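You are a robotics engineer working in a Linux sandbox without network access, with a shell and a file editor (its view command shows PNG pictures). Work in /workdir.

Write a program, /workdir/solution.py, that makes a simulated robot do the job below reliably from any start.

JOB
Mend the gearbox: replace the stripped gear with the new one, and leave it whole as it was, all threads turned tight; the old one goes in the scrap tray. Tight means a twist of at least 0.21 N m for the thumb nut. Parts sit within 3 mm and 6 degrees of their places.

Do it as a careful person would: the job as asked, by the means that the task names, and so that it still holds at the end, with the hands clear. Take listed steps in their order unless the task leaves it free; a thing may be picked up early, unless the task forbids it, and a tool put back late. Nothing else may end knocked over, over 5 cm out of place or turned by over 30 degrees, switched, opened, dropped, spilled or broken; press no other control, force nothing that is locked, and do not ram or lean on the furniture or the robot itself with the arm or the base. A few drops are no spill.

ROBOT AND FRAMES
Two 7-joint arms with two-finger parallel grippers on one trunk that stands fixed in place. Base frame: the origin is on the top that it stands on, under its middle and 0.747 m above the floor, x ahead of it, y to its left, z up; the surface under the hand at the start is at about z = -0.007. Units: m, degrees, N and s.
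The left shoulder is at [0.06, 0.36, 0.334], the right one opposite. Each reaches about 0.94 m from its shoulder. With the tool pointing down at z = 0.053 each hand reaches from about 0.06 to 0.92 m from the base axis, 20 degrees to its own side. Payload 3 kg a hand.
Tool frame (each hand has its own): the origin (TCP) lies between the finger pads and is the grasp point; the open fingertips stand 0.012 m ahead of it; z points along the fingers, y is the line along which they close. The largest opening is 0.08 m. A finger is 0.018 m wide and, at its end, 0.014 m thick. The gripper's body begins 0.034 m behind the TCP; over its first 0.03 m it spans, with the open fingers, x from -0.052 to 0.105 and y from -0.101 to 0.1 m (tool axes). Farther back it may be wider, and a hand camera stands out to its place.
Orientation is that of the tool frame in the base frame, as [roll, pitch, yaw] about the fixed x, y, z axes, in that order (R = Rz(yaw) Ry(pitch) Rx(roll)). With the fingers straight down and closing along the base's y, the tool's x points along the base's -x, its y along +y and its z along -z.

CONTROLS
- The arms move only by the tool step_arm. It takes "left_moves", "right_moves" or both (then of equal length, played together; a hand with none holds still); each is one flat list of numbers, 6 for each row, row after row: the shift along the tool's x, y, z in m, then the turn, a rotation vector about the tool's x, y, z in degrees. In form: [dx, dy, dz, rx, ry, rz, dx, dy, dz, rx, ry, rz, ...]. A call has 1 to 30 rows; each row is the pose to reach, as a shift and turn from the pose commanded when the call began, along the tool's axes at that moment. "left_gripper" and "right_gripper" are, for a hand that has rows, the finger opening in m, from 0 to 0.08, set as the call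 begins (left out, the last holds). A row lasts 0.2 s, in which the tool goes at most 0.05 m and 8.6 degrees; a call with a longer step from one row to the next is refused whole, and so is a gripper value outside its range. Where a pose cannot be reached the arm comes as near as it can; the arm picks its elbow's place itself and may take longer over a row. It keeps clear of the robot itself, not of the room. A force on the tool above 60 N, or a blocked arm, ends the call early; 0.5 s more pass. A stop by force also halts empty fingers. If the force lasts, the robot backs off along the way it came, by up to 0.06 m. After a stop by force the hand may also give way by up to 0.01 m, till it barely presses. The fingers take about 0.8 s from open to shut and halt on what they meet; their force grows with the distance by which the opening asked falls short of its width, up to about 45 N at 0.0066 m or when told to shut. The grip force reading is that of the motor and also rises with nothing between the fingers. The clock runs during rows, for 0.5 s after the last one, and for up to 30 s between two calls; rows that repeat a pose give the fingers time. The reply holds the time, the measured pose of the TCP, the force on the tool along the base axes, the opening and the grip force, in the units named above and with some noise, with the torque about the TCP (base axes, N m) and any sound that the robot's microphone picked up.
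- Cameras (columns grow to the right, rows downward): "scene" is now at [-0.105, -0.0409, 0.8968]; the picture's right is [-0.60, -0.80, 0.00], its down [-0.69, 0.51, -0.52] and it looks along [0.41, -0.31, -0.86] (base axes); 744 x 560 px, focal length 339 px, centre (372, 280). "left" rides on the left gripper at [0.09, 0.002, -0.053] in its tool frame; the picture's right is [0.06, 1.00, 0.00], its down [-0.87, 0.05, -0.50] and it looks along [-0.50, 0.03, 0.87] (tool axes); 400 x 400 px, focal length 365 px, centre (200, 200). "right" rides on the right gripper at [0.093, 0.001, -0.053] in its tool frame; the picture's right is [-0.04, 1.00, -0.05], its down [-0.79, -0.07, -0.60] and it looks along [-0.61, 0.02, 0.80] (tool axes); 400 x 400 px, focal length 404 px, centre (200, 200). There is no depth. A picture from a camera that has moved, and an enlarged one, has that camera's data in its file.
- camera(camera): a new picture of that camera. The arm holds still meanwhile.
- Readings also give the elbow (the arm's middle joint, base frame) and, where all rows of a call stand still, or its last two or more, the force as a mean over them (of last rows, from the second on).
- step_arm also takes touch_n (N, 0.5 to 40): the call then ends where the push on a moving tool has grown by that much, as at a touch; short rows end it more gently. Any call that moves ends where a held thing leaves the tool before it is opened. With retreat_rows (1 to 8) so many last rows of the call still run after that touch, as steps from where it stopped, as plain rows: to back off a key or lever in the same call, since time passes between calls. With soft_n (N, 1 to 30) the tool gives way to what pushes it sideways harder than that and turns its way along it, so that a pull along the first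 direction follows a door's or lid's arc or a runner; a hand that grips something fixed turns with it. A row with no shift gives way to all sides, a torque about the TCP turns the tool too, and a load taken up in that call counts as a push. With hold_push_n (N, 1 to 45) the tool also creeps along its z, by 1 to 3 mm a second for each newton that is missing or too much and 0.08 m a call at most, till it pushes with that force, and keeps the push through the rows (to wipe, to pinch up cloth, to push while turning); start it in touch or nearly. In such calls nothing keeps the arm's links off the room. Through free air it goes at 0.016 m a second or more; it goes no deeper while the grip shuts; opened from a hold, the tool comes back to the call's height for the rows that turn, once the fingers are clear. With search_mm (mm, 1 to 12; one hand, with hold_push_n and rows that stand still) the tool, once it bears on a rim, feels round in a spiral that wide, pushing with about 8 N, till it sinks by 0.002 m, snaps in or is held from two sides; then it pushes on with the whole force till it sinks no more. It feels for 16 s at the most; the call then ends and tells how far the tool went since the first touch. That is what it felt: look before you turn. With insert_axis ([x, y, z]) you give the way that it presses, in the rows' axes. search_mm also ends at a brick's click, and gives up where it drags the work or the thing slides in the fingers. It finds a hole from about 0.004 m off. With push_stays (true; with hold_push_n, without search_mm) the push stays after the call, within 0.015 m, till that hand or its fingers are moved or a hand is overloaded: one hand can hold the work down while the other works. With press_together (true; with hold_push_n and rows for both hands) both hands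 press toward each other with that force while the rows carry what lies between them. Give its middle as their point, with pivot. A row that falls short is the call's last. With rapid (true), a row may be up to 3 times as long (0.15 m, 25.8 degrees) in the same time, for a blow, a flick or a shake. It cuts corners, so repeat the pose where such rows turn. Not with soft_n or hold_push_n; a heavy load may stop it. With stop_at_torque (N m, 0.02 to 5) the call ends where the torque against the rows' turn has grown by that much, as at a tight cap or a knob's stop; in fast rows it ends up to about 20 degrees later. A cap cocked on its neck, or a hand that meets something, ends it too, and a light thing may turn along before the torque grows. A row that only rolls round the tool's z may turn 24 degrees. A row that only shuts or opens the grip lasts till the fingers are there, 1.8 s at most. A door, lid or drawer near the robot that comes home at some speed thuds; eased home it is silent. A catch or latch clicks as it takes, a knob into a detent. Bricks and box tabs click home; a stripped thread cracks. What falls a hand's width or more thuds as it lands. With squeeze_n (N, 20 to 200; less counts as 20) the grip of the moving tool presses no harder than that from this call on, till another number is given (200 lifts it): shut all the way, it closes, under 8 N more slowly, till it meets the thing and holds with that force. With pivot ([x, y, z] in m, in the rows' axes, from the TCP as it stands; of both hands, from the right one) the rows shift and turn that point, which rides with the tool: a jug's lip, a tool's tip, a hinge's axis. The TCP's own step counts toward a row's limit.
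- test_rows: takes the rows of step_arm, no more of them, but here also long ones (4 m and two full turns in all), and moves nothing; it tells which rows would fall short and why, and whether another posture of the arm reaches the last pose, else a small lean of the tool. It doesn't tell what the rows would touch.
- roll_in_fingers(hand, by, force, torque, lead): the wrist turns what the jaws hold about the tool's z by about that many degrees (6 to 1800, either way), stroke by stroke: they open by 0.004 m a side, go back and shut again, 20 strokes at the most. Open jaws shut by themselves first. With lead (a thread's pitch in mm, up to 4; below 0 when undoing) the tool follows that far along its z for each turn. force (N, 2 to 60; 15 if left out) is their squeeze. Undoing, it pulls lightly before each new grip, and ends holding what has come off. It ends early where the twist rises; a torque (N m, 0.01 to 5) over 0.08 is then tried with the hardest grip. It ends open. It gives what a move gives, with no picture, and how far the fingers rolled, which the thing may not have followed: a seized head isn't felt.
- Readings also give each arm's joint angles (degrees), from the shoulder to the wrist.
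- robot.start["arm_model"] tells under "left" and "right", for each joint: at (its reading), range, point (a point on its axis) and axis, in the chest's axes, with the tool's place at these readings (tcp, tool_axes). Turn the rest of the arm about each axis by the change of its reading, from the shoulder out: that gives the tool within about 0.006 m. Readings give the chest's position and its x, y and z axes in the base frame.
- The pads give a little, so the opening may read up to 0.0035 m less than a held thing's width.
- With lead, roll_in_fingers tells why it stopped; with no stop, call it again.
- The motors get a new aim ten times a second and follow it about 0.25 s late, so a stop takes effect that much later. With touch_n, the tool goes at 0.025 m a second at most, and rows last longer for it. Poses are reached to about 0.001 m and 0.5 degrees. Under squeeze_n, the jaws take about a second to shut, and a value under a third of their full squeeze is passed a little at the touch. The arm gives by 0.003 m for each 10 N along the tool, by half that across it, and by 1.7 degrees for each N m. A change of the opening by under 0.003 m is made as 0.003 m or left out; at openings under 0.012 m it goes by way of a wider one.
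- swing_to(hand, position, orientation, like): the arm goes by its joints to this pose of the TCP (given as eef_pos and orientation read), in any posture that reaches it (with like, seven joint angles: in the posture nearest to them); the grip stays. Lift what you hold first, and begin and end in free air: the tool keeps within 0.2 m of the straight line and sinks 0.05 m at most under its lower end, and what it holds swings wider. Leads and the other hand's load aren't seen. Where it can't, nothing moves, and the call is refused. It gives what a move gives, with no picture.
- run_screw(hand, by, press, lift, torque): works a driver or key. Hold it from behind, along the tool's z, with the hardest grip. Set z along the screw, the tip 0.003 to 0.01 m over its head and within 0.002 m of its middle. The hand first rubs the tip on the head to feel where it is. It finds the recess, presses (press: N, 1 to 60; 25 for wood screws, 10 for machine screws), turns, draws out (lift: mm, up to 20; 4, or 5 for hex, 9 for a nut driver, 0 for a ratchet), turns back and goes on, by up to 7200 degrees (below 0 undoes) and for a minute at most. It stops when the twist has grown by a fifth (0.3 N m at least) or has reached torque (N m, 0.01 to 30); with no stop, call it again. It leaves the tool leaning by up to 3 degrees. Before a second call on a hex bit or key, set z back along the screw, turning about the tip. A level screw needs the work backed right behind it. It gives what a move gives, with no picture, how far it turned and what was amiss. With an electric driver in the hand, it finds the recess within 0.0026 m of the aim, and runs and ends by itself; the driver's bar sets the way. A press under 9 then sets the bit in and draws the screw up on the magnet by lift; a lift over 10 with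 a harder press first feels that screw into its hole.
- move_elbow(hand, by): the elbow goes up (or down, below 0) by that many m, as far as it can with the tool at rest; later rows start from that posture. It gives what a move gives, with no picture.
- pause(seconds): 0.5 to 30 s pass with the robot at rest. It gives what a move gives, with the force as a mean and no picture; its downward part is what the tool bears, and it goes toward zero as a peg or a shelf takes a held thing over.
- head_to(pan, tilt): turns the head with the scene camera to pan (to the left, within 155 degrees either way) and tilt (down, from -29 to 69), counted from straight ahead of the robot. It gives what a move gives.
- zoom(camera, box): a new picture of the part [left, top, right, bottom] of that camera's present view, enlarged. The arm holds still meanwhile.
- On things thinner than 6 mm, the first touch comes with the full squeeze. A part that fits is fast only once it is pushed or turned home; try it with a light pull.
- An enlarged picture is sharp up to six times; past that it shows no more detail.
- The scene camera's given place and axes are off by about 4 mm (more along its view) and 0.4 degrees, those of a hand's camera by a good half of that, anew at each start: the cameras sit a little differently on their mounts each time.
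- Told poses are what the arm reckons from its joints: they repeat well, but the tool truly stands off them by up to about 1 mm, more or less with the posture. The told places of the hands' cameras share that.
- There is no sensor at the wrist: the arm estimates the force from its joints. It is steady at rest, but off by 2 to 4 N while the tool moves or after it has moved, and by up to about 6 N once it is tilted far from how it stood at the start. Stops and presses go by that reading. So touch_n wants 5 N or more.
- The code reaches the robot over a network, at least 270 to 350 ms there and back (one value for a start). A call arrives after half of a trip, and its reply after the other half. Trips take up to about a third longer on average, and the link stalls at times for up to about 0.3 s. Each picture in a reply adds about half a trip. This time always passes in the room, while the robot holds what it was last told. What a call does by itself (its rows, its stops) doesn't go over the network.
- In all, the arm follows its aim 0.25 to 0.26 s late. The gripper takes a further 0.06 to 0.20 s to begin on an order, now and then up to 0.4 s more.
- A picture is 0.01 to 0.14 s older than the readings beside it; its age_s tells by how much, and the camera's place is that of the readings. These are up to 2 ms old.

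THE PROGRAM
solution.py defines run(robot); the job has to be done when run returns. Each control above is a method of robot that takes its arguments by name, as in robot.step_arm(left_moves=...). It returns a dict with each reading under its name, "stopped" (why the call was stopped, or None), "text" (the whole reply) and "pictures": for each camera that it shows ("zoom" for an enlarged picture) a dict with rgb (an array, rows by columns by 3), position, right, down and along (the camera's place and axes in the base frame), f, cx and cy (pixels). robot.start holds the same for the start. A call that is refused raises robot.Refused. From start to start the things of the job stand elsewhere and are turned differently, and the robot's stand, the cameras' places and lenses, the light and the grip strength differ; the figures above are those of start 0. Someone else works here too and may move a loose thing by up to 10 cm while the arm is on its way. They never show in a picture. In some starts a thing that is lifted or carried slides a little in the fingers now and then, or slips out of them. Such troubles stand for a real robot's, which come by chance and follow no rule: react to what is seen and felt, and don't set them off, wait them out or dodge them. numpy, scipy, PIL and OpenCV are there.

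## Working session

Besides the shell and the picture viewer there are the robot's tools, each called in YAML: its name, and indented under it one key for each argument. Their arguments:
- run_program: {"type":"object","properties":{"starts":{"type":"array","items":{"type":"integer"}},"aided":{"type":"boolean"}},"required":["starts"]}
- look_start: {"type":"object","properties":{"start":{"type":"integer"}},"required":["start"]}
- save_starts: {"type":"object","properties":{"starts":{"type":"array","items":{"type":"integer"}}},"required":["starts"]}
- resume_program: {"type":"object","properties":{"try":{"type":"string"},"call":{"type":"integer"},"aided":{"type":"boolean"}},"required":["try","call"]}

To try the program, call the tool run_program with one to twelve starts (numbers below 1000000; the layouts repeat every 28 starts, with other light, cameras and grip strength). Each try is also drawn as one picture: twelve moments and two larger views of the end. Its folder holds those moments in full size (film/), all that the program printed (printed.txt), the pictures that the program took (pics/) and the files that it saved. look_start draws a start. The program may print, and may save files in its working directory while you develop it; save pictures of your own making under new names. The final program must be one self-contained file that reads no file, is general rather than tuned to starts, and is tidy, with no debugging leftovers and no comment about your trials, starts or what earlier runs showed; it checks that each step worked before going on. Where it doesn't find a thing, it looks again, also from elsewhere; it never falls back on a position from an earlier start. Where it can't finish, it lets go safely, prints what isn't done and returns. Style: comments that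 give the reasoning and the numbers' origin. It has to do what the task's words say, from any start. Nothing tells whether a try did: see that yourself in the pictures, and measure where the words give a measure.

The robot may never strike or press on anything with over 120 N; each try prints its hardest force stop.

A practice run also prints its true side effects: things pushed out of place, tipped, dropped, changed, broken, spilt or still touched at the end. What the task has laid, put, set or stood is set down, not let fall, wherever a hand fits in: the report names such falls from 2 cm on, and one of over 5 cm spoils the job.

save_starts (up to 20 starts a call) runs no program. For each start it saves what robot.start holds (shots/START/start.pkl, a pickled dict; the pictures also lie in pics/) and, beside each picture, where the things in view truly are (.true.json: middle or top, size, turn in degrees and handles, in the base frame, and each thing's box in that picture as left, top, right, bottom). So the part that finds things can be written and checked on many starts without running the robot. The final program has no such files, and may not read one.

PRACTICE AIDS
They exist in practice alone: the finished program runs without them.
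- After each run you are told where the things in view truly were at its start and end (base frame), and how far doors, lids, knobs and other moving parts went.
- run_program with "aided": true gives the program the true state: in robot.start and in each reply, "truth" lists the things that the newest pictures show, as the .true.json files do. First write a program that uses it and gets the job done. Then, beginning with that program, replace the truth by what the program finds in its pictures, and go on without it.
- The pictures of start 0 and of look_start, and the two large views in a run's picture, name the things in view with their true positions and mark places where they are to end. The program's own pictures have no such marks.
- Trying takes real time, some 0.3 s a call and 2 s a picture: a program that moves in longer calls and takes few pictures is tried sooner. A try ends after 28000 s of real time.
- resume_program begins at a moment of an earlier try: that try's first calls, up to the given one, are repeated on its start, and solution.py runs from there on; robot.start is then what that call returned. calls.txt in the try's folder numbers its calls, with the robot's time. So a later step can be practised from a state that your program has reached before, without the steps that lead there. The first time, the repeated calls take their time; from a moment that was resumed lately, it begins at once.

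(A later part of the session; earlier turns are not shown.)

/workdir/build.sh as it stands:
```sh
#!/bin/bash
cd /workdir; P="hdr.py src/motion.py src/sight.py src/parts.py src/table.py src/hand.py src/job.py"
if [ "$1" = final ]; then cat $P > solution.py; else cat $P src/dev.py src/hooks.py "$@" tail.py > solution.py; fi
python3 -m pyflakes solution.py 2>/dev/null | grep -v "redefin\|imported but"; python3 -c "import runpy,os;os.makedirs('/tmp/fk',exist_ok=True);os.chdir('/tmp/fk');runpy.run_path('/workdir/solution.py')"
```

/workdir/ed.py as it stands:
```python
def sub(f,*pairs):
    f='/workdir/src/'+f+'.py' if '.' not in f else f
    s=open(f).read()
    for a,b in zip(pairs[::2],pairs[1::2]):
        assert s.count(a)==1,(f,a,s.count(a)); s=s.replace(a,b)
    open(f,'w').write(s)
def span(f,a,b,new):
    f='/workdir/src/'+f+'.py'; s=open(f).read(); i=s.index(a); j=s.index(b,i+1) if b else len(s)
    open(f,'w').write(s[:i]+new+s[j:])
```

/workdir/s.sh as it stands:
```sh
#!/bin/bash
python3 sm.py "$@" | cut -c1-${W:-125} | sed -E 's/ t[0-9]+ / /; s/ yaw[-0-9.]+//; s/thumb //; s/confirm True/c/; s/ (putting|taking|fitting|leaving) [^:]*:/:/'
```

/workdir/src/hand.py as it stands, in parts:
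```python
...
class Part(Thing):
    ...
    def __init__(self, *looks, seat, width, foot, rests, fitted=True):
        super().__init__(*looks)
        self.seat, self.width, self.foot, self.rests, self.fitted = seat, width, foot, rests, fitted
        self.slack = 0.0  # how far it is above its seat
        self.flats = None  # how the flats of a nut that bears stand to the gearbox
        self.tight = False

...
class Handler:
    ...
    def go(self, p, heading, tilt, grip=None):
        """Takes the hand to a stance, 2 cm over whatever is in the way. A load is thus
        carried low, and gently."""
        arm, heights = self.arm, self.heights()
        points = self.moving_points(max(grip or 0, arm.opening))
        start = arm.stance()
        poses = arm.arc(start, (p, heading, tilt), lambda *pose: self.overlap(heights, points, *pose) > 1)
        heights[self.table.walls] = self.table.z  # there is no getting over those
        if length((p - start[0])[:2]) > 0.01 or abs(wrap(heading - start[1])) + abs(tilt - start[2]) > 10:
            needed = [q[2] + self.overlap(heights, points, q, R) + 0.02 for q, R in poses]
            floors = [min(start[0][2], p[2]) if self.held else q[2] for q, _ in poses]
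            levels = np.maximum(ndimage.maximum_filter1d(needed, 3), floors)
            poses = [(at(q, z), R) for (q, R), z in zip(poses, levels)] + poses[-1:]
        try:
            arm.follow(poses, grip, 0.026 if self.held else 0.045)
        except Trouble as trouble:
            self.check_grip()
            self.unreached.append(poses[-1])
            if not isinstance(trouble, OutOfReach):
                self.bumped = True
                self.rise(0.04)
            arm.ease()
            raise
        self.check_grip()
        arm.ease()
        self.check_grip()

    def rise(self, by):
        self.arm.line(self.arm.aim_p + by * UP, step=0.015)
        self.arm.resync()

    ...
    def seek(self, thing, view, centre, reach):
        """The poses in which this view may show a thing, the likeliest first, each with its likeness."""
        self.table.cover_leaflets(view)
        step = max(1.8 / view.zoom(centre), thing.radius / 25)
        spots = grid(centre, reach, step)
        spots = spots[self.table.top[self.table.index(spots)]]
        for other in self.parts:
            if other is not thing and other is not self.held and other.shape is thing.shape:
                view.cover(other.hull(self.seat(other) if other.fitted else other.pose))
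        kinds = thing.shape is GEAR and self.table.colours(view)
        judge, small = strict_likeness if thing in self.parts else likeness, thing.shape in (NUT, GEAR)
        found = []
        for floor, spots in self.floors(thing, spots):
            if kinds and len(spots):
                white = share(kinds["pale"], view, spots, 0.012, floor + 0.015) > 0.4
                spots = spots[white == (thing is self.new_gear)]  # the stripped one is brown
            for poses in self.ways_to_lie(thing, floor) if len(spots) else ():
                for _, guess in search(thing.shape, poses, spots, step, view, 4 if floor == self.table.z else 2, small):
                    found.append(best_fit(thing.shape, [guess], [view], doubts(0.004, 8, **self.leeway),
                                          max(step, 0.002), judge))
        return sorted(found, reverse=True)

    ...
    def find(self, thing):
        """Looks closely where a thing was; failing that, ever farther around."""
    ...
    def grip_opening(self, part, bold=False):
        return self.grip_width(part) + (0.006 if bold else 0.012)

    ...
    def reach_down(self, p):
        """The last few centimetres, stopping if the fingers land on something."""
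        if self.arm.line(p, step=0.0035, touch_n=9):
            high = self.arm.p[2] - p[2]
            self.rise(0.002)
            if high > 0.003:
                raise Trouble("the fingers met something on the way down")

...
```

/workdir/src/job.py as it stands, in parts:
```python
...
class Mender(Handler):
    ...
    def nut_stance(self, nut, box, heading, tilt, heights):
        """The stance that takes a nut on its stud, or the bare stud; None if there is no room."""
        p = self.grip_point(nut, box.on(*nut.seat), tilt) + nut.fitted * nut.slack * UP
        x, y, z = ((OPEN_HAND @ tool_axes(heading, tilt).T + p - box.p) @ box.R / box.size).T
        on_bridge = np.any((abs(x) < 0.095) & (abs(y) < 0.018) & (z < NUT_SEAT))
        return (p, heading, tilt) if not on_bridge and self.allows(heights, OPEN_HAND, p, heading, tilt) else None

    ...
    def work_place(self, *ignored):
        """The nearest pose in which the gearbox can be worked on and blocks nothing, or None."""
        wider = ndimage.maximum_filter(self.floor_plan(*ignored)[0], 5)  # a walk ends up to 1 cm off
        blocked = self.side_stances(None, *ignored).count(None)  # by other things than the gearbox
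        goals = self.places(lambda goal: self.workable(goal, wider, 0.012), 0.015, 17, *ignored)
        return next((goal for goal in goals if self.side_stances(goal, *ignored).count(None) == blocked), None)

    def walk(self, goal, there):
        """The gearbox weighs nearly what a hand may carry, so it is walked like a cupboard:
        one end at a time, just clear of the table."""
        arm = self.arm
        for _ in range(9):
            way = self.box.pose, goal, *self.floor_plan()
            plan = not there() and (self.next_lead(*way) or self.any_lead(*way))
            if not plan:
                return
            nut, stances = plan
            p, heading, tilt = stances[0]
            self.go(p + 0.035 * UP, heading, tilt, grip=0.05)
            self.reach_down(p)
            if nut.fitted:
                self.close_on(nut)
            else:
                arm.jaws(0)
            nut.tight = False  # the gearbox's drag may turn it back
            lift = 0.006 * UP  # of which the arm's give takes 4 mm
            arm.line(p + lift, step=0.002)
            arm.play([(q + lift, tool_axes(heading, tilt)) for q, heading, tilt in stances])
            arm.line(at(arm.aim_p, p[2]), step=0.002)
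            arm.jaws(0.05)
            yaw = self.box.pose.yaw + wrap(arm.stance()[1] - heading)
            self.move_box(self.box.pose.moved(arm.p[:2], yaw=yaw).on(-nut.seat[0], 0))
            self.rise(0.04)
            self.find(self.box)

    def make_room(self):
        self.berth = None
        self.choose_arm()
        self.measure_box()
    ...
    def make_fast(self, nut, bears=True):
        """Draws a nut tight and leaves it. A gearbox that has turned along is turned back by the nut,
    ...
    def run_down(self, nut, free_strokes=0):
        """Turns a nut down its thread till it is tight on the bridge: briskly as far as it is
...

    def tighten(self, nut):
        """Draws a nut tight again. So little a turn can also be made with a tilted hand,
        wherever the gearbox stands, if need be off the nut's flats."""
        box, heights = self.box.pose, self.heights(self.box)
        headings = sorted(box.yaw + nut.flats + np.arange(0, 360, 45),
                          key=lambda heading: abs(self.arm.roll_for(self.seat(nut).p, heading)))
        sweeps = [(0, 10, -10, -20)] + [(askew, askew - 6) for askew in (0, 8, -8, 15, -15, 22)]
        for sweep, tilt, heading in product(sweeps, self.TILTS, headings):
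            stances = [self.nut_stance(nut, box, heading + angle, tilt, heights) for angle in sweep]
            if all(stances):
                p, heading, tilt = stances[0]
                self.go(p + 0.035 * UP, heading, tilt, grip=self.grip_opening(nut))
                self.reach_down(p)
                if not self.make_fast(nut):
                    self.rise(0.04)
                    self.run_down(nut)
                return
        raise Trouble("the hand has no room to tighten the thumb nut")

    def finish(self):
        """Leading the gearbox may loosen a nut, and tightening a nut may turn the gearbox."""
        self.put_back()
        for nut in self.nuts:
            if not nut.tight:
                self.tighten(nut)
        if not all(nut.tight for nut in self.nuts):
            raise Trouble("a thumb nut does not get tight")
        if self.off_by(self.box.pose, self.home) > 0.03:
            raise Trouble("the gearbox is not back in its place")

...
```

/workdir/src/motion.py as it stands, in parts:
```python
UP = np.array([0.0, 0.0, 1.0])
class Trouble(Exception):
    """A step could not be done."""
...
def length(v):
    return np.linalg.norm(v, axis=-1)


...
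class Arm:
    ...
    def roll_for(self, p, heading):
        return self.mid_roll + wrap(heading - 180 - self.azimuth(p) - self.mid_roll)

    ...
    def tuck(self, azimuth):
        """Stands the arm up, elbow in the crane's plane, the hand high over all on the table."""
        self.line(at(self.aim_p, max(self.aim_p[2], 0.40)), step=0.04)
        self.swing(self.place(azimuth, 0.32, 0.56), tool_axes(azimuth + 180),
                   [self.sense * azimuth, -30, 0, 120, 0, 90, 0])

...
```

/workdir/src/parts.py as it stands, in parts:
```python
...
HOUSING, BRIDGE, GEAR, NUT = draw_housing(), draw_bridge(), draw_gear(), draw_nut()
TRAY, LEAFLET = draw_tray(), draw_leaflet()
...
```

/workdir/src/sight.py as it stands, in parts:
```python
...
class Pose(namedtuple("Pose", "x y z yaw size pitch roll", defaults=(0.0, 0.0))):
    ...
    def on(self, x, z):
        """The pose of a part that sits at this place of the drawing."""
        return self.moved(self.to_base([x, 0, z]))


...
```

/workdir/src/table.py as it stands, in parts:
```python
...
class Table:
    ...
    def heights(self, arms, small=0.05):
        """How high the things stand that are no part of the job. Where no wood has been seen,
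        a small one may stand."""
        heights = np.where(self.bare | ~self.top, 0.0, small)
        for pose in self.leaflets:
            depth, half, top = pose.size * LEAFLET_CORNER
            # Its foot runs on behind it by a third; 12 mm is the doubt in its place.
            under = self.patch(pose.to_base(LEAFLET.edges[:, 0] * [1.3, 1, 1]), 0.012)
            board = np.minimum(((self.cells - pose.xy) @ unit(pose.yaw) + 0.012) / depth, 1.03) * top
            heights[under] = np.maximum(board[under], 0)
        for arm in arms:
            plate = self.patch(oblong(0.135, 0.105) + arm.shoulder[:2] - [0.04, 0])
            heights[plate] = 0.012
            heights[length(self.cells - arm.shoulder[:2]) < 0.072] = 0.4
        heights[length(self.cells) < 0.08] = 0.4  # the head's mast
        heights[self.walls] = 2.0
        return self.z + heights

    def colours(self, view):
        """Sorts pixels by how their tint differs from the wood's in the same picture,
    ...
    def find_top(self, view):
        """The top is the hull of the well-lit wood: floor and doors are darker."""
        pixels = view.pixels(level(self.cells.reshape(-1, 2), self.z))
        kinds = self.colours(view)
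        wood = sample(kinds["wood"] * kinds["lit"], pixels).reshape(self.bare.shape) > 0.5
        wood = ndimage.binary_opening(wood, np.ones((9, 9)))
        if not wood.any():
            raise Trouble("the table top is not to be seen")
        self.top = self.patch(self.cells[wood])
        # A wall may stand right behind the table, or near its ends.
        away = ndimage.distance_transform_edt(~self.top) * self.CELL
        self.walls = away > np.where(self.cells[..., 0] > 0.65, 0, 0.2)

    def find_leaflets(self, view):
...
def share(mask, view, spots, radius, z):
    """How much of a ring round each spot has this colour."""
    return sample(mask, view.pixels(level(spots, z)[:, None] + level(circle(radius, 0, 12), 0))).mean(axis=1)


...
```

View /workdir/v/a.png

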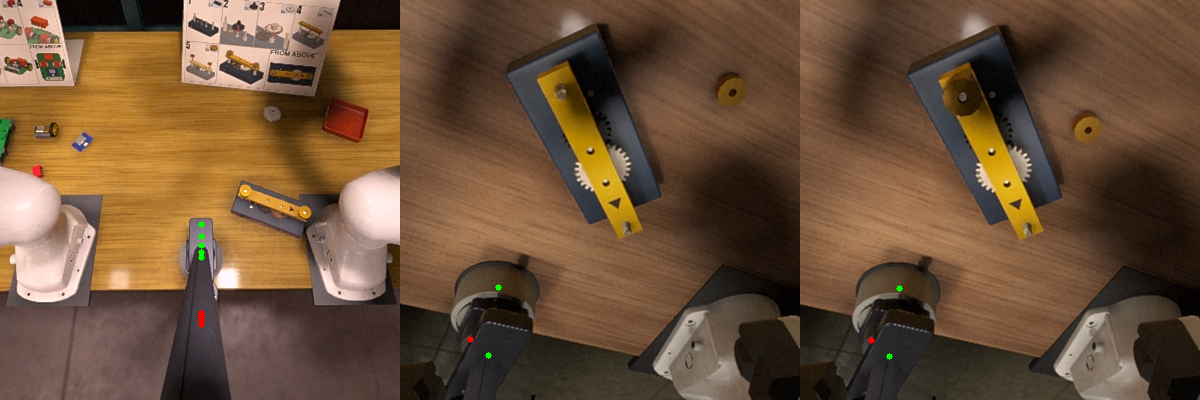

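```bash
cd /workdir && cat > /tmp/p.py <<'E'
from ed import *
sub('table', '''        heights[length(self.cells) < 0.08] = 0.4  # the head's mast
''', '''        heights[length(self.cells) < 0.08] = 0.4  # the foot of the head's mast
''', '''        # A wall may stand right behind the table, or near its ends.
        away = ndimage.distance_transform_edt(~self.top) * self.CELL
        self.walls = away > np.where(self.cells[..., 0] > 0.65, 0, 0.2)
''', '''        # A wall may stand right behind the table, or near its ends; and there is no way
        # round the back of the head's mast.
        x, y = self.cells.transpose(2, 0, 1)
        away = ndimage.distance_transform_edt(~self.top) * self.CELL
        self.walls = (away > np.where(x > 0.65, 0, 0.2)) | (x + abs(y) < 0.05)
''')
sub('hand', '''            self.unreached.append(poses[-1])
            if not isinstance(trouble, OutOfReach):
                self.bumped = True
                self.rise(0.04)
''', '''            self.unreached.append(poses[-1])
            if not isinstance(trouble, OutOfReach):
                self.bumped = True
                self.rise(0.04)
            elif length(arm.p - start[0]) < 0.1 * length(p - start[0]) and not self.held:
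                with suppress(self.robot.Refused):  # it is wedged, which is no fault of the goal's
                    arm.tuck(15 * arm.inward)
                    self.unreached.pop()
''', '''        kinds = thing.shape is GEAR and self.table.colours(view)
''', '''        kinds = thing.shape in (GEAR, TRAY) and self.table.colours(view)
        colour, ring = ("red", 0.042) if thing is self.tray else ("pale", 0.012)
''', '''                white = share(kinds["pale"], view, spots, 0.012, floor + 0.015) > 0.4
                spots = spots[white == (thing is self.new_gear)]  # the stripped one is brown
''', '''                coloured = share(kinds[colour], view, spots, ring, floor + 0.015) > 0.4
                spots = spots[coloured != (thing is self.old_gear)]  # that one is brown
''')
sub('job', '''            nut.tight = False  # the gearbox's drag may turn it back
''', '''            was_tight, nut.tight = nut.tight, False  # the gearbox's drag may turn it back
''', '''            self.rise(0.04)
            self.find(self.box)

    def make_room''', '''            self.rise(0.04)
            self.find(self.box)
            if was_tight and not self.tightening_stance(nut, self.home):
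                self.tighten(nut)

    def make_room''')
span('job', '    def tighten(self, nut):', '    def finish(self):', '''    def tightening_stance(self, nut, box):
        """The stance for the last few degrees of a nut's turn, or None. They can also be made
        with a tilted hand, and if need be off the nut's flats."""
        heights = self.heights(self.box)
        headings = sorted(box.yaw + nut.flats + np.arange(0, 360, 45),
                          key=lambda heading: abs(self.arm.roll_for(box.on(*nut.seat).p, heading)))
        sweeps = [(0, 10, -10, -20)] + [(askew, askew - 6) for askew in (0, 8, -8, 15, -15, 22)]
        for sweep, tilt, heading in product(sweeps, self.TILTS, headings):
            stances = [self.nut_stance(nut, box, heading + angle, tilt, heights) for angle in sweep]
            if all(stances):
                return stances[0]
        return None

    def tighten(self, nut):
        """Draws a nut tight again; for want of room, the gearbox has to come out once more."""
        def stance():
            return self.tightening_stance(nut, self.box.pose)

        if not stance():
            self.walk(self.work_place() or self.home, stance)
        if not stance():
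            raise Trouble("the hand has no room to tighten the thumb nut")
        p, heading, tilt = stance()
        self.go(p + 0.035 * UP, heading, tilt, grip=self.grip_opening(nut))
        self.reach_down(p)
        if not self.make_fast(nut):
            self.rise(0.04)
            self.run_down(nut)

''')
E
python3 /tmp/p.py 2>&1 || PYTHONPATH=/workdir python3 /tmp/p.py; cat ed.py; grep -n "def tighten" -A3 src/job.py | head; grep -n "def finish" src/job.py; ./build.sh
```

```text
def sub(f,*pairs):
    f='/workdir/src/'+f+'.py' if '.' not in f else f
    s=open(f).read()
    for a,b in zip(pairs[::2],pairs[1::2]):
        assert s.count(a)==1,(f,a,s.count(a)); s=s.replace(a,b)
    open(f,'w').write(s)
def span(f,a,b,new):
    f='/workdir/src/'+f+'.py'; s=open(f).read(); i=s.index(a); j=s.index(b,i+1) if b else len(s)
    open(f,'w').write(s[:i]+new+s[j:])
607:    def tightening_stance(self, nut, box):
608-        """The stance for the last few degrees of a nut's turn, or None. They can also be made
609-        with a tilted hand, and if need be off the nut's flats."""
610-        heights = self.heights(self.box)
--
620:    def tighten(self, nut):
621-        """Draws a nut tight again; for want of room, the gearbox has to come out once more."""
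622-        def stance():
623-            return self.tightening_stance(nut, self.box.pose)
636:    def finish(self):
```

```bash
cd /workdir && PYTHONPATH=/workdir python3 - <<'E'
from ed import *
sub('hand','self.flats = None  #','self.flats = 0.0  #')
E
./build.sh; cp -r src old/src_038; df -h /workdir | tail -1; du -sh runs
```

```text
/dev/vda        252G   18G   65G  22% /
16G	runs
```

run_program:
  starts: [101,102,112,113,114,115,116,117,118,119,120,121]
  aided: true

```text
start 101: the program ran to its end; ended at 1742 s after 929 calls; force stops 0; side effects: none; picture: runs/038_start101/film.png
truly, at the start (base frame, m): gearbox housing middle [0.169, -0.165, 0.041], turned -47.0 degrees; step gear middle [0.159, -0.154, 0.046], turned -47.0 degrees; new gear middle [0.338, -0.241, 0.006], turned 177.0 degrees; gear bridge middle [0.169, -0.165, 0.068], turned -47.0 degrees; thumb nut middle [0.119, -0.112, 0.082], turned 75.0 degrees; thumb nut middle [0.22, -0.218, 0.084], turned -72.0 degrees; stripped gear middle [0.183, -0.18, 0.051], turned -47.0 degrees; scrap tray top [0.346, -0.371, 0.0], turned -71.0 degrees; gearbox leaflet middle [0.551, 0.007, 0.133], turned -89.0 degrees; scrap tray middle [0.346, -0.371, 0.01], turned -71.0 degrees
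truly, at the end (base frame, m): gearbox housing middle [0.17, -0.164, 0.041], turned -47.0 degrees; step gear middle [0.159, -0.153, 0.046], turned -47.0 degrees; new gear middle [0.184, -0.178, 0.051], turned -74.0 degrees; gear bridge middle [0.169, -0.164, 0.068], turned -47.0 degrees; thumb nut middle [0.119, -0.111, 0.082], turned 67.0 degrees; thumb nut middle [0.22, -0.217, 0.082], turned 130.0 degrees; stripped gear middle [0.346, -0.371, 0.01], turned -82.0 degrees; scrap tray top [0.346, -0.371, 0.0], turned -71.0 degrees
truly, parts that move: motor pinion turns from 0 (shut) to 360 (open) degrees: 0 at the start, 0 to 0 on the way, 0 at the end
The gearbox is mended.

start 102: the program ran to its end; ended at 1169 s after 516 calls; force stops 0; side effects: none; picture: runs/038_start102/film.png
truly, at the start (base frame, m): gearbox housing middle [0.115, -0.175, 0.042], turned -111.0 degrees; step gear middle [0.12, -0.161, 0.047], turned -111.0 degrees; new gear middle [0.401, -0.213, 0.008], turned -18.0 degrees; gear bridge middle [0.115, -0.175, 0.069], turned -111.0 degrees; thumb nut middle [0.141, -0.108, 0.083], turned 37.0 degrees; thumb nut middle [0.089, -0.243, 0.084], turned 34.0 degrees; stripped gear middle [0.108, -0.194, 0.052], turned -111.0 degrees; scrap tray top [0.374, -0.423, 0.001], turned 156.0 degrees; gearbox leaflet middle [0.582, -0.156, 0.128], turned -98.0 degrees; scrap tray middle [0.374, -0.423, 0.011], turned 156.0 degrees
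truly, at the end (base frame, m): gearbox housing middle [0.116, -0.172, 0.042], turned -111.0 degrees; step gear middle [0.121, -0.159, 0.047], turned -112.0 degrees; new gear middle [0.108, -0.191, 0.052], turned 96.0 degrees; gear bridge middle [0.121, 0.15, 0.003], turned -123.0 degrees; thumb nut middle [0.385, 0.13, 0.005], turned 34.0 degrees; thumb nut middle [0.371, -0.095, 0.005], turned 3.0 degrees; stripped gear middle [0.384, -0.424, 0.011], turned 132.0 degrees; scrap tray top [0.374, -0.423, 0.001], turned 156.0 degrees
truly, parts that move: motor pinion turns from 0 (shut) to 360 (open) degrees: 0 at the start, 0 to 0 on the way, 0 at the end
Not done: fitting the bridge; putting the first nut on; putt

start 112: the program ran to its end; ended at 2258 s after 968 calls; force stops 0; side effects: none; picture: runs/038_start112/film.png
truly, at the start (base frame, m): gearbox housing middle [0.312, -0.27, 0.042], turned -84.0 degrees; step gear middle [0.31, -0.254, 0.047], turned -84.0 degrees; new gear middle [0.269, -0.564, 0.004], turned 178.0 degrees; gear bridge middle [0.312, -0.27, 0.071], turned -84.0 degrees; thumb nut middle [0.304, -0.191, 0.086], turned -84.0 degrees; thumb nut middle [0.32, -0.35, 0.086], turned -84.0 degrees; stripped gear middle [0.314, -0.293, 0.052], turned -84.0 degrees; scrap tray top [0.42, -0.518, -0.003], turned -79.0 degrees; scrap tray middle [0.42, -0.518, 0.007], turned -79.0 degrees; gearbox leaflet middle [0.612, -0.315, 0.131], turned -82.0 degrees
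truly, at the end (base frame, m): gearbox housing middle [0.31, -0.27, 0.042], turned -85.0 degrees; step gear middle [0.309, -0.254, 0.047], turned -85.0 degrees; new gear middle [0.313, -0.292, 0.052], turned -85.0 degrees; gear bridge middle [0.31, -0.27, 0.071], turned -85.0 degrees; thumb nut middle [0.304, -0.19, 0.086], turned 105.0 degrees; thumb nut middle [0.317, -0.35, 0.086], turned -72.0 degrees; stripped gear middle [0.42, -0.518, 0.008], turned -168.0 degrees; scrap tray top [0.42, -0.519, -0.003], turned -79.0 degrees
truly, parts that move: motor pinion turns from 0 (shut) to 360 (open) degrees: -0 at the start, -0 to -0 on the way, 0 at the end
The gearbox is mended.

start 113: the program ran to its end; ended at 2466 s after 1311 calls; force stops 1, the hardest at 60 N; side effects: none; picture: runs/038_start113/film.png
truly, at the start (base frame, m): gearbox housing middle [0.232, -0.221, 0.044], turned -164.0 degrees; step gear middle [0.246, -0.217, 0.049], turned -164.0 degrees; new gear middle [0.377, -0.169, 0.009], turned -55.0 degrees; gear bridge middle [0.232, -0.221, 0.071], turned -164.0 degrees; thumb nut middle [0.303, -0.201, 0.084], turned -164.0 degrees; thumb nut middle [0.161, -0.241, 0.086], turned 107.0 degrees; stripped gear middle [0.212, -0.226, 0.054], turned -164.0 degrees; scrap tray top [0.522, -0.417, 0.002], turned -63.0 degrees; gearbox leaflet middle [0.585, -0.063, 0.139], turned -81.0 degrees; scrap tray middle [0.522, -0.417, 0.012], turned -63.0 degrees
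truly, at the end (base frame, m): gearbox housing middle [0.233, -0.22, 0.044], turned -165.0 degrees; step gear middle [0.247, -0.216, 0.049], turned -164.0 degrees; new gear middle [0.212, -0.225, 0.054], turned 41.0 degrees; gear bridge middle [0.232, -0.22, 0.071], turned -165.0 degrees; thumb nut middle [0.304, -0.202, 0.084], turned 101.0 degrees; thumb nut middle [0.162, -0.239, 0.084], turned -23.0 degrees; stripped gear middle [0.519, -0.418, 0.012], turned 33.0 degrees; scrap tray top [0.523, -0.417, 0.002], turned -63.0 degrees
truly, parts that move: motor pinion turns from 0 (shut) to 360 (open) degrees: -0 at the start, -0.2 to -0 on the way, -0.2 at the end
The gearbox is mended.

start 114: the program ran to its end; ended at 1336 s after 673 calls; force stops 0; side effects: none; picture: runs/038_start114/film.png
truly, at the start (base frame, m): gearbox housing middle [0.279, 0.199, 0.049], turned 35.0 degrees; step gear middle [0.266, 0.19, 0.054], turned 35.0 degrees; new gear middle [0.481, 0.365, 0.011], turned -62.0 degrees; gear bridge middle [0.279, 0.199, 0.078], turned 35.0 degrees; thumb nut middle [0.214, 0.153, 0.095], turned -172.0 degrees; thumb nut middle [0.345, 0.245, 0.093], turned 35.0 degrees; stripped gear middle [0.298, 0.212, 0.059], turned 35.0 degrees; scrap tray top [0.6, 0.584, 0.004], turned 57.0 degrees; gearbox leaflet middle [0.26, 0.611, 0.136], turned 43.0 degrees; scrap tray middle [0.6, 0.584, 0.014], turned 57.0 degrees
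truly, at the end (base frame, m): gearbox housing middle [0.279, 0.2, 0.049], turned 35.0 degrees; step gear middle [0.266, 0.191, 0.054], turned 35.0 degrees; new gear middle [0.297, 0.213, 0.059], turned -174.0 degrees; gear bridge middle [0.279, 0.199, 0.078], turned 35.0 degrees; thumb nut middle [0.214, 0.154, 0.093], turned 136.0 degrees; thumb nut middle [0.345, 0.246, 0.093], turned -137.0 degrees; stripped gear middle [0.602, 0.585, 0.015], turned 162.0 degrees; scrap tray top [0.6, 0.584, 0.004], turned 57.0 degrees
truly, parts that move: motor pinion turns from 0 (shut) to 360 (open) degrees: -0 at the start, -0 to -0 on the way, 0 at the end
The gearbox is mended.

start 115: the program ran to its end; ended at 1597 s after 800 calls; force stops 0; side effects: none; picture: runs/038_start115/film.png
truly, at the start (base frame, m): gearbox housing middle [0.167, 0.012, 0.046], turned -86.0 degrees; step gear middle [0.166, 0.028, 0.051], turned -86.0 degrees; new gear middle [0.43, -0.182, 0.009], turned 97.0 degrees; gear bridge middle [0.167, 0.012, 0.075], turned -86.0 degrees; thumb nut middle [0.161, 0.09, 0.09], turned -148.0 degrees; thumb nut middle [0.172, -0.065, 0.09], turned 127.0 degrees; stripped gear middle [0.168, -0.009, 0.056], turned -86.0 degrees; scrap tray top [0.231, -0.265, 0.002], turned -99.0 degrees; gearbox leaflet middle [0.574, -0.186, 0.129], turned -93.0 degrees
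truly, at the end (base frame, m): gearbox housing middle [0.166, 0.013, 0.046], turned -88.0 degrees; step gear middle [0.166, 0.029, 0.051], turned -88.0 degrees; new gear middle [0.167, -0.008, 0.056], turned -170.0 degrees; gear bridge middle [0.166, 0.014, 0.075], turned -88.0 degrees; thumb nut middle [0.163, 0.091, 0.089], turned 122.0 degrees; thumb nut middle [0.169, -0.064, 0.089], turned 143.0 degrees; stripped gear middle [0.23, -0.264, 0.013], turned -111.0 degrees; scrap tray top [0.231, -0.265, 0.002], turned -99.0 degrees
truly, parts that move: motor pinion turns from 0 (shut) to 360 (open) degrees: 0 at the start, 0 to 0 on the way, 0 at the end
The gearbox is mended.

start 116: the program ran to its end; ended at 1644 s after 817 calls; force stops 0; side effects: none; picture: runs/038_start116/film.png
truly, at the start (base frame, m): gearbox housing middle [0.289, 0.188, 0.042], turned -144.0 degrees; step gear middle [0.301, 0.196, 0.047], turned -144.0 degrees; new gear middle [0.253, -0.04, 0.007], turned 134.0 degrees; gear bridge middle [0.289, 0.188, 0.069], turned -144.0 degrees; thumb nut middle [0.349, 0.231, 0.084], turned 173.0 degrees; thumb nut middle [0.229, 0.144, 0.084], turned -161.0 degrees; stripped gear middle [0.272, 0.176, 0.052], turned -144.0 degrees; scrap tray top [0.179, -0.207, 0.0], turned 26.0 degrees; gearbox leaflet middle [0.534, 0.107, 0.127], turned -80.0 degrees
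truly, at the end (base frame, m): gearbox housing middle [0.288, 0.187, 0.042], turned -145.0 degrees; step gear middle [0.301, 0.195, 0.047], turned -145.0 degrees; new gear middle [0.272, 0.175, 0.052], turned 145.0 degrees; gear bridge middle [0.288, 0.187, 0.069], turned -145.0 degrees; thumb nut middle [0.349, 0.229, 0.083], turned 107.0 degrees; thumb nut middle [0.228, 0.144, 0.083], turned -66.0 degrees; stripped gear middle [0.182, -0.208, 0.011], turned -123.0 degrees; scrap tray top [0.179, -0.207, 0.0], turned 26.0 degrees
truly, parts that move: motor pinion turns from 0 (shut) to 360 (open) degrees: 0 at the start, 0 to 0 on the way, -0 at the end
The gearbox is mended.

start 117: the program ran to its end; ended at 1389 s after 702 calls; force stops 0; side effects: none; picture: runs/038_start117/film.png
truly, at the start (base frame, m): gearbox housing middle [0.377, -0.363, 0.041], turned -94.0 degrees; step gear middle [0.378, -0.348, 0.047], turned -94.0 degrees; gear bridge middle [0.377, -0.363, 0.07], turned -94.0 degrees; thumb nut middle [0.383, -0.285, 0.085], turned -94.0 degrees; thumb nut middle [0.371, -0.442, 0.086], turned -86.0 degrees; stripped gear middle [0.375, -0.385, 0.052], turned -94.0 degrees; scrap tray top [0.423, -0.655, -0.003], turned 161.0 degrees; gearbox leaflet middle [0.647, -0.418, 0.133], turned -84.0 degrees; scrap tray middle [0.423, -0.655, 0.007], turned 161.0 degrees; wheel motor middle [0.304, 0.221, 0.018], turned -85.0 degrees
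truly, at the end (base frame, m): gearbox housing middle [0.375, -0.362, 0.041], turned -94.0 degrees; step gear middle [0.377, -0.347, 0.047], turned -94.0 degrees; new gear middle [0.374, -0.384, 0.052], turned -177.0 degrees; gear bridge middle [0.375, -0.362, 0.07], turned -94.0 degrees; thumb nut middle [0.381, -0.284, 0.085], turned 18.0 degrees; thumb nut middle [0.37, -0.441, 0.085], turned -51.0 degrees; stripped gear middle [0.422, -0.652, 0.008], turned -179.0 degrees; scrap tray top [0.423, -0.655, -0.003], turned 161.0 degrees
truly, parts that move: motor pinion turns from 0 (shut) to 360 (open) degrees: -0 at the start, -0 to -0 on the way, 0 at the end
The gearbox is mended.

start 118: the program ran to its end; ended at 1892 s after 1034 calls; force stops 1, the hardest at 62 N; side effects: none; picture: runs/038_start118/film.png
truly, at the start (base frame, m): gearbox housing middle [0.215, 0.199, 0.036], turned -70.0 degrees; step gear middle [0.21, 0.213, 0.041], turned -70.0 degrees; new gear middle [0.289, 0.03, 0.001], turned -4.0 degrees; gear bridge middle [0.215, 0.199, 0.063], turned -70.0 degrees; thumb nut middle [0.189, 0.268, 0.079], turned -116.0 degrees; thumb nut middle [0.241, 0.13, 0.079], turned 177.0 degrees; stripped gear middle [0.222, 0.18, 0.046], turned -70.0 degrees; scrap tray top [0.268, -0.11, -0.005], turned -30.0 degrees; gearbox leaflet middle [0.483, 0.274, 0.122], turned -73.0 degrees
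truly, at the end (base frame, m): gearbox housing middle [0.215, 0.198, 0.036], turned -71.0 degrees; step gear middle [0.21, 0.211, 0.041], turned -70.0 degrees; new gear middle [0.221, 0.178, 0.046], turned -2.0 degrees; gear bridge middle [0.214, 0.197, 0.063], turned -71.0 degrees; thumb nut middle [0.19, 0.267, 0.077], turned 26.0 degrees; thumb nut middle [0.239, 0.128, 0.077], turned 37.0 degrees; stripped gear middle [0.267, -0.109, 0.005], turned -106.0 degrees; scrap tray top [0.268, -0.11, -0.005], turned -29.0 degrees
truly, parts that move: motor pinion turns from 0 (shut) to 360 (open) degrees: 0 at the start, 0 to 0 on the way, 0 at the end
The gearbox is mended.

start 119: the program ran to its end; ended at 1283 s after 687 calls; force stops 0; side effects: none; picture: runs/038_start119/film.png
truly, at the start (base frame, m): gearbox housing middle [0.265, -0.357, 0.044], turned -155.0 degrees; step gear middle [0.279, -0.351, 0.049], turned -155.0 degrees; new gear middle [0.342, -0.505, 0.007], turned 144.0 degrees; gear bridge middle [0.265, -0.357, 0.072], turned -155.0 degrees; thumb nut middle [0.334, -0.325, 0.086], turned 80.0 degrees; stripped gear middle [0.246, -0.366, 0.054], turned -155.0 degrees; gearbox leaflet middle [0.583, -0.268, 0.121], turned -89.0 degrees
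truly, at the end (base frame, m): gearbox housing middle [0.265, -0.356, 0.044], turned -158.0 degrees; step gear middle [0.28, -0.35, 0.049], turned -158.0 degrees; new gear middle [0.246, -0.364, 0.054], turned -158.0 degrees; gear bridge middle [0.266, -0.356, 0.071], turned -158.0 degrees; thumb nut middle [0.335, -0.328, 0.085], turned 4.0 degrees; thumb nut middle [0.195, -0.385, 0.085], turned 37.0 degrees; stripped gear middle [0.363, -0.631, 0.011], turned 178.0 degrees; scrap tray top [0.363, -0.631, 0.001], turned -85.0 degrees
truly, parts that move: motor pinion turns from 0 (shut) to 360 (open) degrees: -0 at the start, -0 to -0 on the way, -0 at the end
The gearbox is mended.

start 120: the program ran to its end; ended at 1549 s after 813 calls; force stops 0; side effects: none; picture: runs/038_start120/film.png
truly, at the start (base frame, m): gearbox housing middle [0.318, -0.329, 0.043], turned -84.0 degrees; step gear middle [0.317, -0.314, 0.048], turned -84.0 degrees; new gear middle [0.282, -0.551, 0.007], turned -152.0 degrees; gear bridge middle [0.318, -0.329, 0.07], turned -84.0 degrees; thumb nut middle [0.31, -0.255, 0.085], turned 145.0 degrees; thumb nut middle [0.326, -0.404, 0.085], turned 127.0 degrees; stripped gear middle [0.321, -0.35, 0.053], turned -84.0 degrees; scrap tray top [0.332, -0.692, 0.0], turned -55.0 degrees; gearbox leaflet middle [0.586, -0.493, 0.136], turned -85.0 degrees; control board middle [0.288, 0.116, 0.007], turned -87.0 degrees; scrap tray middle [0.332, -0.692, 0.01], turned -55.0 degrees; wheel motor middle [0.341, 0.243, 0.022], turned -91.0 degrees
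truly, at the end (base frame, m): gearbox housing middle [0.318, -0.328, 0.043], turned -84.0 degrees; step gear middle [0.317, -0.313, 0.048], turned -84.0 degrees; new gear middle [0.32, -0.349, 0.053], turned -68.0 degrees; gear bridge middle [0.318, -0.328, 0.07], turned -84.0 degrees; thumb nut middle [0.31, -0.253, 0.084], turned 159.0 degrees; thumb nut middle [0.327, -0.403, 0.084], turned -153.0 degrees; stripped gear middle [0.335, -0.696, 0.01], turned 171.0 degrees; scrap tray top [0.333, -0.692, 0.0], turned -55.0 degrees
truly, parts that move: motor pinion turns from 0 (shut) to 360 (open) degrees: 0 at the start, 0 to 0 on the way, -0 at the end
The gearbox is mended.

start 121: the program ran to its end; ended at 1218 s after 662 calls; force stops 0; side effects: none; picture: runs/038_start121/film.png
truly, at the start (base frame, m): gearbox housing middle [0.45, -0.339, 0.041], turned -104.0 degrees; step gear middle [0.454, -0.324, 0.046], turned -104.0 degrees; new gear middle [0.327, -0.538, 0.004], turned 104.0 degrees; gear bridge middle [0.45, -0.339, 0.069], turned -104.0 degrees; thumb nut middle [0.469, -0.264, 0.084], turned 173.0 degrees; thumb nut middle [0.432, -0.414, 0.084], turned -176.0 degrees; stripped gear middle [0.445, -0.36, 0.051], turned -104.0 degrees; scrap tray top [0.503, -0.549, -0.003], turned -79.0 degrees; gearbox leaflet middle [0.63, -0.18, 0.126], turned -80.0 degrees; motor pinion middle [0.462, -0.292, 0.035], turned to 0.0 degrees (shut 0.0, open 360.0); scrap tray middle [0.503, -0.549, 0.007], turned -79.0 degrees; control board middle [0.274, 0.25, 0.003], turned -62.0 degrees
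truly, at the end (base frame, m): gearbox housing middle [0.449, -0.338, 0.041], turned -104.0 degrees; step gear middle [0.452, -0.323, 0.046], turned -104.0 degrees; new gear middle [0.444, -0.358, 0.051], turned 173.0 degrees; gear bridge middle [0.448, -0.337, 0.069], turned -104.0 degrees; thumb nut middle [0.467, -0.263, 0.083], turned 93.0 degrees; thumb nut middle [0.43, -0.413, 0.083], turned 25.0 degrees; stripped gear middle [0.505, -0.55, 0.008], turned -163.0 degrees; scrap tray top [0.503, -0.549, -0.003], turned -79.0 degrees
truly, parts that move: motor pinion turns from 0 (shut) to 360 (open) degrees: 0 at the start, 0 to 0 on the way, 0 at the end
The gearbox is mended.
```

```bash
cd /workdir && ./s.sh 038 8; echo; grep -n "PRINT\|bridge" runs/038_start102/log.txt | cut -d: -f2- | cut -c1-170 | head -40
```

```text
== 038_start101 f0 w0 p6 (9)S 1 ..S 1 (6)S 3 (6)S 1 .S 29 35 26 34 |23| (4)S -1 (4)S 1 .S -2 .S 10 S -2 (9)S -4 .S -21 ...S 1
== 038_start102 f0 w0 p4 
   274 c 0.76 new gear err[-0.1 0.6 -0.3] lean0/0 z0
   344 c 0.76 bridge err[-0.3 0.7 -0.3] lean0/0 z0
   354 c 0.8 bridge err[-0.4 0.3 0.1] lean4/0 z-1
   354: there is no room to take the bridge
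   374: there is no room to take the bridge
   421: there is no room to take the bridge
   445: there is no room to take the bridge
   516 Not done: fitting the bridge; putting the first nut on; putting the second nut on; leaving the gearbox in its 
== 038_start112 f1 w0 p5 ..S 3 (15)S 10 S 21 27 57 |23| (17)S 19 24 9 44 27 37 |30| 52 56 |30| 41 76 |30| 
   324: the nut is nowhere to be seen
   391 c 0.51 nut err[-0.0 -1.0 -0.4] lean89/90 z-1
   408 REFUSED swing_to it found no way there; nothing moved
   411 REFUSED swing_to it found no way there; nothing moved
   528 c 0.76 nut err[-0.3 -0.4 -0.5] lean0/0 z0
   539 c 0.82 bridge err[0.9 -0.9 -1.4] lean1/0 z-1
   597 c 0.73 nut err[0.3 -1.1 -0.5] lean0/0 z0
== 038_start113 f3 w0 p4 (32)S 8 (7)S 11 ...S 3 ...S 4 .S 24 21 35 36 43 |23| (6)S 0 (16)S 1 (5)S 2 ..S 8 (8)S 0 (8)S 29 33 o
   150: the nut is stuck
   398 c 0.69 nut err[2.1 -1.1 0.5] lean0/0 z0
   1000: the hand was stopped in row 4 (right hand): the force on the tool passed its limit
   1219: the gearbox is not back in its place
  ! 1 1000 1893.6  ['stopped in row 4 (right hand): the force on the tool passed its limit at 60 N (the readi
== 038_start114 f1 w0 p4 (16)o 7 S 28 30 41 69 |23| S 3 (13)S 4 ..S 24 23 34 48 |30| N 45 58 |23| 51 41 |23| 
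== 038_start115 f4 w0 p5 (13)S 4 (14)S 26 13 27 36 59 |30| (15)S 0 (10)S -1 .o 2 S 37 14 52 |30| 56 65 |30| 64 |30| 
   174 c 0.84 nut err[0.4 0.2 -0.2] lean0/0 z0
== 038_start116 f1 w0 p7 (30)S 30 22 39 47 |23| (30)S 24 36 30 46 |30| 42 41 |30| 41 51 |30| 
   525 c 0.51 nut err[-0.1 -0.3 -0.9] lean89/90 z-2
   551 c 0.51 nut err[-1.2 -0.4 -0.6] lean89/90 z-1
   571 c 0.7 nut err[-0.5 -0.6 -0.7] lean0/0 z0
== 038_start117 f1 w0 p5 ...S 10 (18)S 38 27 26 14 39 69 |30| (21)o S 37 -3 48 39 |30| 83 |30| 63 |30| 
== 038_start118 f0 w0 p5 (16)S -1 (30)S 19 35 12 11 44 18 46 |30| ..S 2 (43)S 12 S 36 32 11 -7 48 17 40 |30| <-12> 6 5 51 -3 
   901: the hand was stopped in row 4 (left hand): the force on the tool passed its limit a
   911 c 0.62 gearbox err[-0.4 0.6 0.0] lean0/0 z0
  ! 1 901 1663.6 s ['stopped in row 4 (left hand): the force on the tool passed its limit at 62 N (the readin
== 038_start119 f1 w0 p5 (22)S 29 33 30 41 |23| (22)S 31 29 44 |30| 54 51 |30| N 49 68 |23| 
== 038_start120 f1 w0 p5 (9)S 2 ...S 3 (12)S 44 34 46 |9| S 2 (24)o 16 24 34 46 |23| N 33 38 27 32 |16| 46 45 |16| 
   368 c 0.74 nut err[-0.2 -0.3 0.9] lean0/0 z0
== 038_start121 f0 w0 p4 (22)S 4 (8)S 15 19 41 33 66 |23| (8)S -5 ...S -1 (18)S 39 37 58 |23| 

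194 t474 take_hold  see_hold 0.82 bridge err[0.1 0.7 0.1] yaw-0.7 lean0/0
196 t477 follow_slide  see_hold [-0,-0,-0] bridge err[0.1 0.1 0.2] yaw-0.6 lean0/0
239 t565 PRINT Trouble in fitting the new gear: the new gear slipped out of the fingers
264 t613 refine True 0.8 bridge err[-0.2 0.4 -0.3] yaw0.3 lean0/0
299 t685 refine True 0.8 bridge err[-0.0 0.4 -0.3] yaw0.3 lean0/0
303 t697 refine True 0.86 bridge err[-0.1 0.6 -0.3] yaw0.3 lean0/0
307 t703 take_hold  see_hold 0.91 bridge err[0.4 0.3 -0.3] yaw0.3 lean0/0
308 t705 PRINT Trouble in fitting the bridge: the bridge slipped out of the fingers
318 t718 height_on_seat sits None 0.13 bridge T(bridge [0.163,0.092,0.003] y-121.0 t0)
338 t764 seek 0.8425 bridge err[-0.4 0.6 -0.3] yaw-0.1 lean0/0 [[0.31,0],[0.31,0],[0.21,0]]
344 t780 seek 0.7852 bridge err[-0.1 0.7 -0.3] yaw0.1 lean0/0 [[0.08,0],[0.05,0],[0.03,0]]
344 t780 seek 0.7673 bridge err[-0.4 0.7 -0.3] yaw0.0 lean0/0 [[0.1,0],[0.07,0],[0.05,0]]
344 t780 confirm True 0.76 bridge err[-0.3 0.7 -0.3] yaw0.0 lean0/0 z0
347 t792 refine False 0.08 bridge err[41.7 -57.3 -0.3] yaw2.0 lean0/0
350 t804 refine False 0.08 bridge err[41.7 -57.3 -0.3] yaw2.0 lean0/0
352 t811 seek 0.7453 bridge err[-0.2 0.2 -0.3] yaw0.1 lean0/0 [[0.29,0],[0.24,0],[0.17,0]]
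354 t816 seek 0.7297 bridge err[0.0 0.1 -0.3] yaw0.1 lean0/0 [[0.09,0],[0.06,0],[0.04,0]]
354 t816 confirm True 0.8 bridge err[-0.4 0.3 0.1] yaw0.1 lean4/0 z-1
354 t816 PRINT Trouble in fitting the bridge: there is no room to take the bridge
374 t864 refine True 0.9 bridge err[-0.5 0.4 0.1] yaw0.1 lean4/0
374 t864 PRINT Trouble in fitting the bridge: there is no room to take the bridge
421 t967 refine True 0.89 bridge err[-0.4 0.3 0.1] yaw0.2 lean4/0
421 t967 PRINT Trouble in fitting the bridge: there is no room to take the bridge
445 t1019 refine True 0.89 bridge err[-0.5 0.1 0.1] yaw0.2 lean4/0
445 t1019 PRINT Trouble in fitting the bridge: there is no room to take the bridge
469 t1071 refine True 0.89 bridge err[-0.8 0.1 0.1] yaw0.2 lean4/0
469 t1071 PRINT Trouble in fitting the bridge: there is no room to take the bridge
516 t1169 PRINT Not done: fitting the bridge; putting the first nut on; putting the second nut on; leaving the gearbox in its place, with its nuts tight
```

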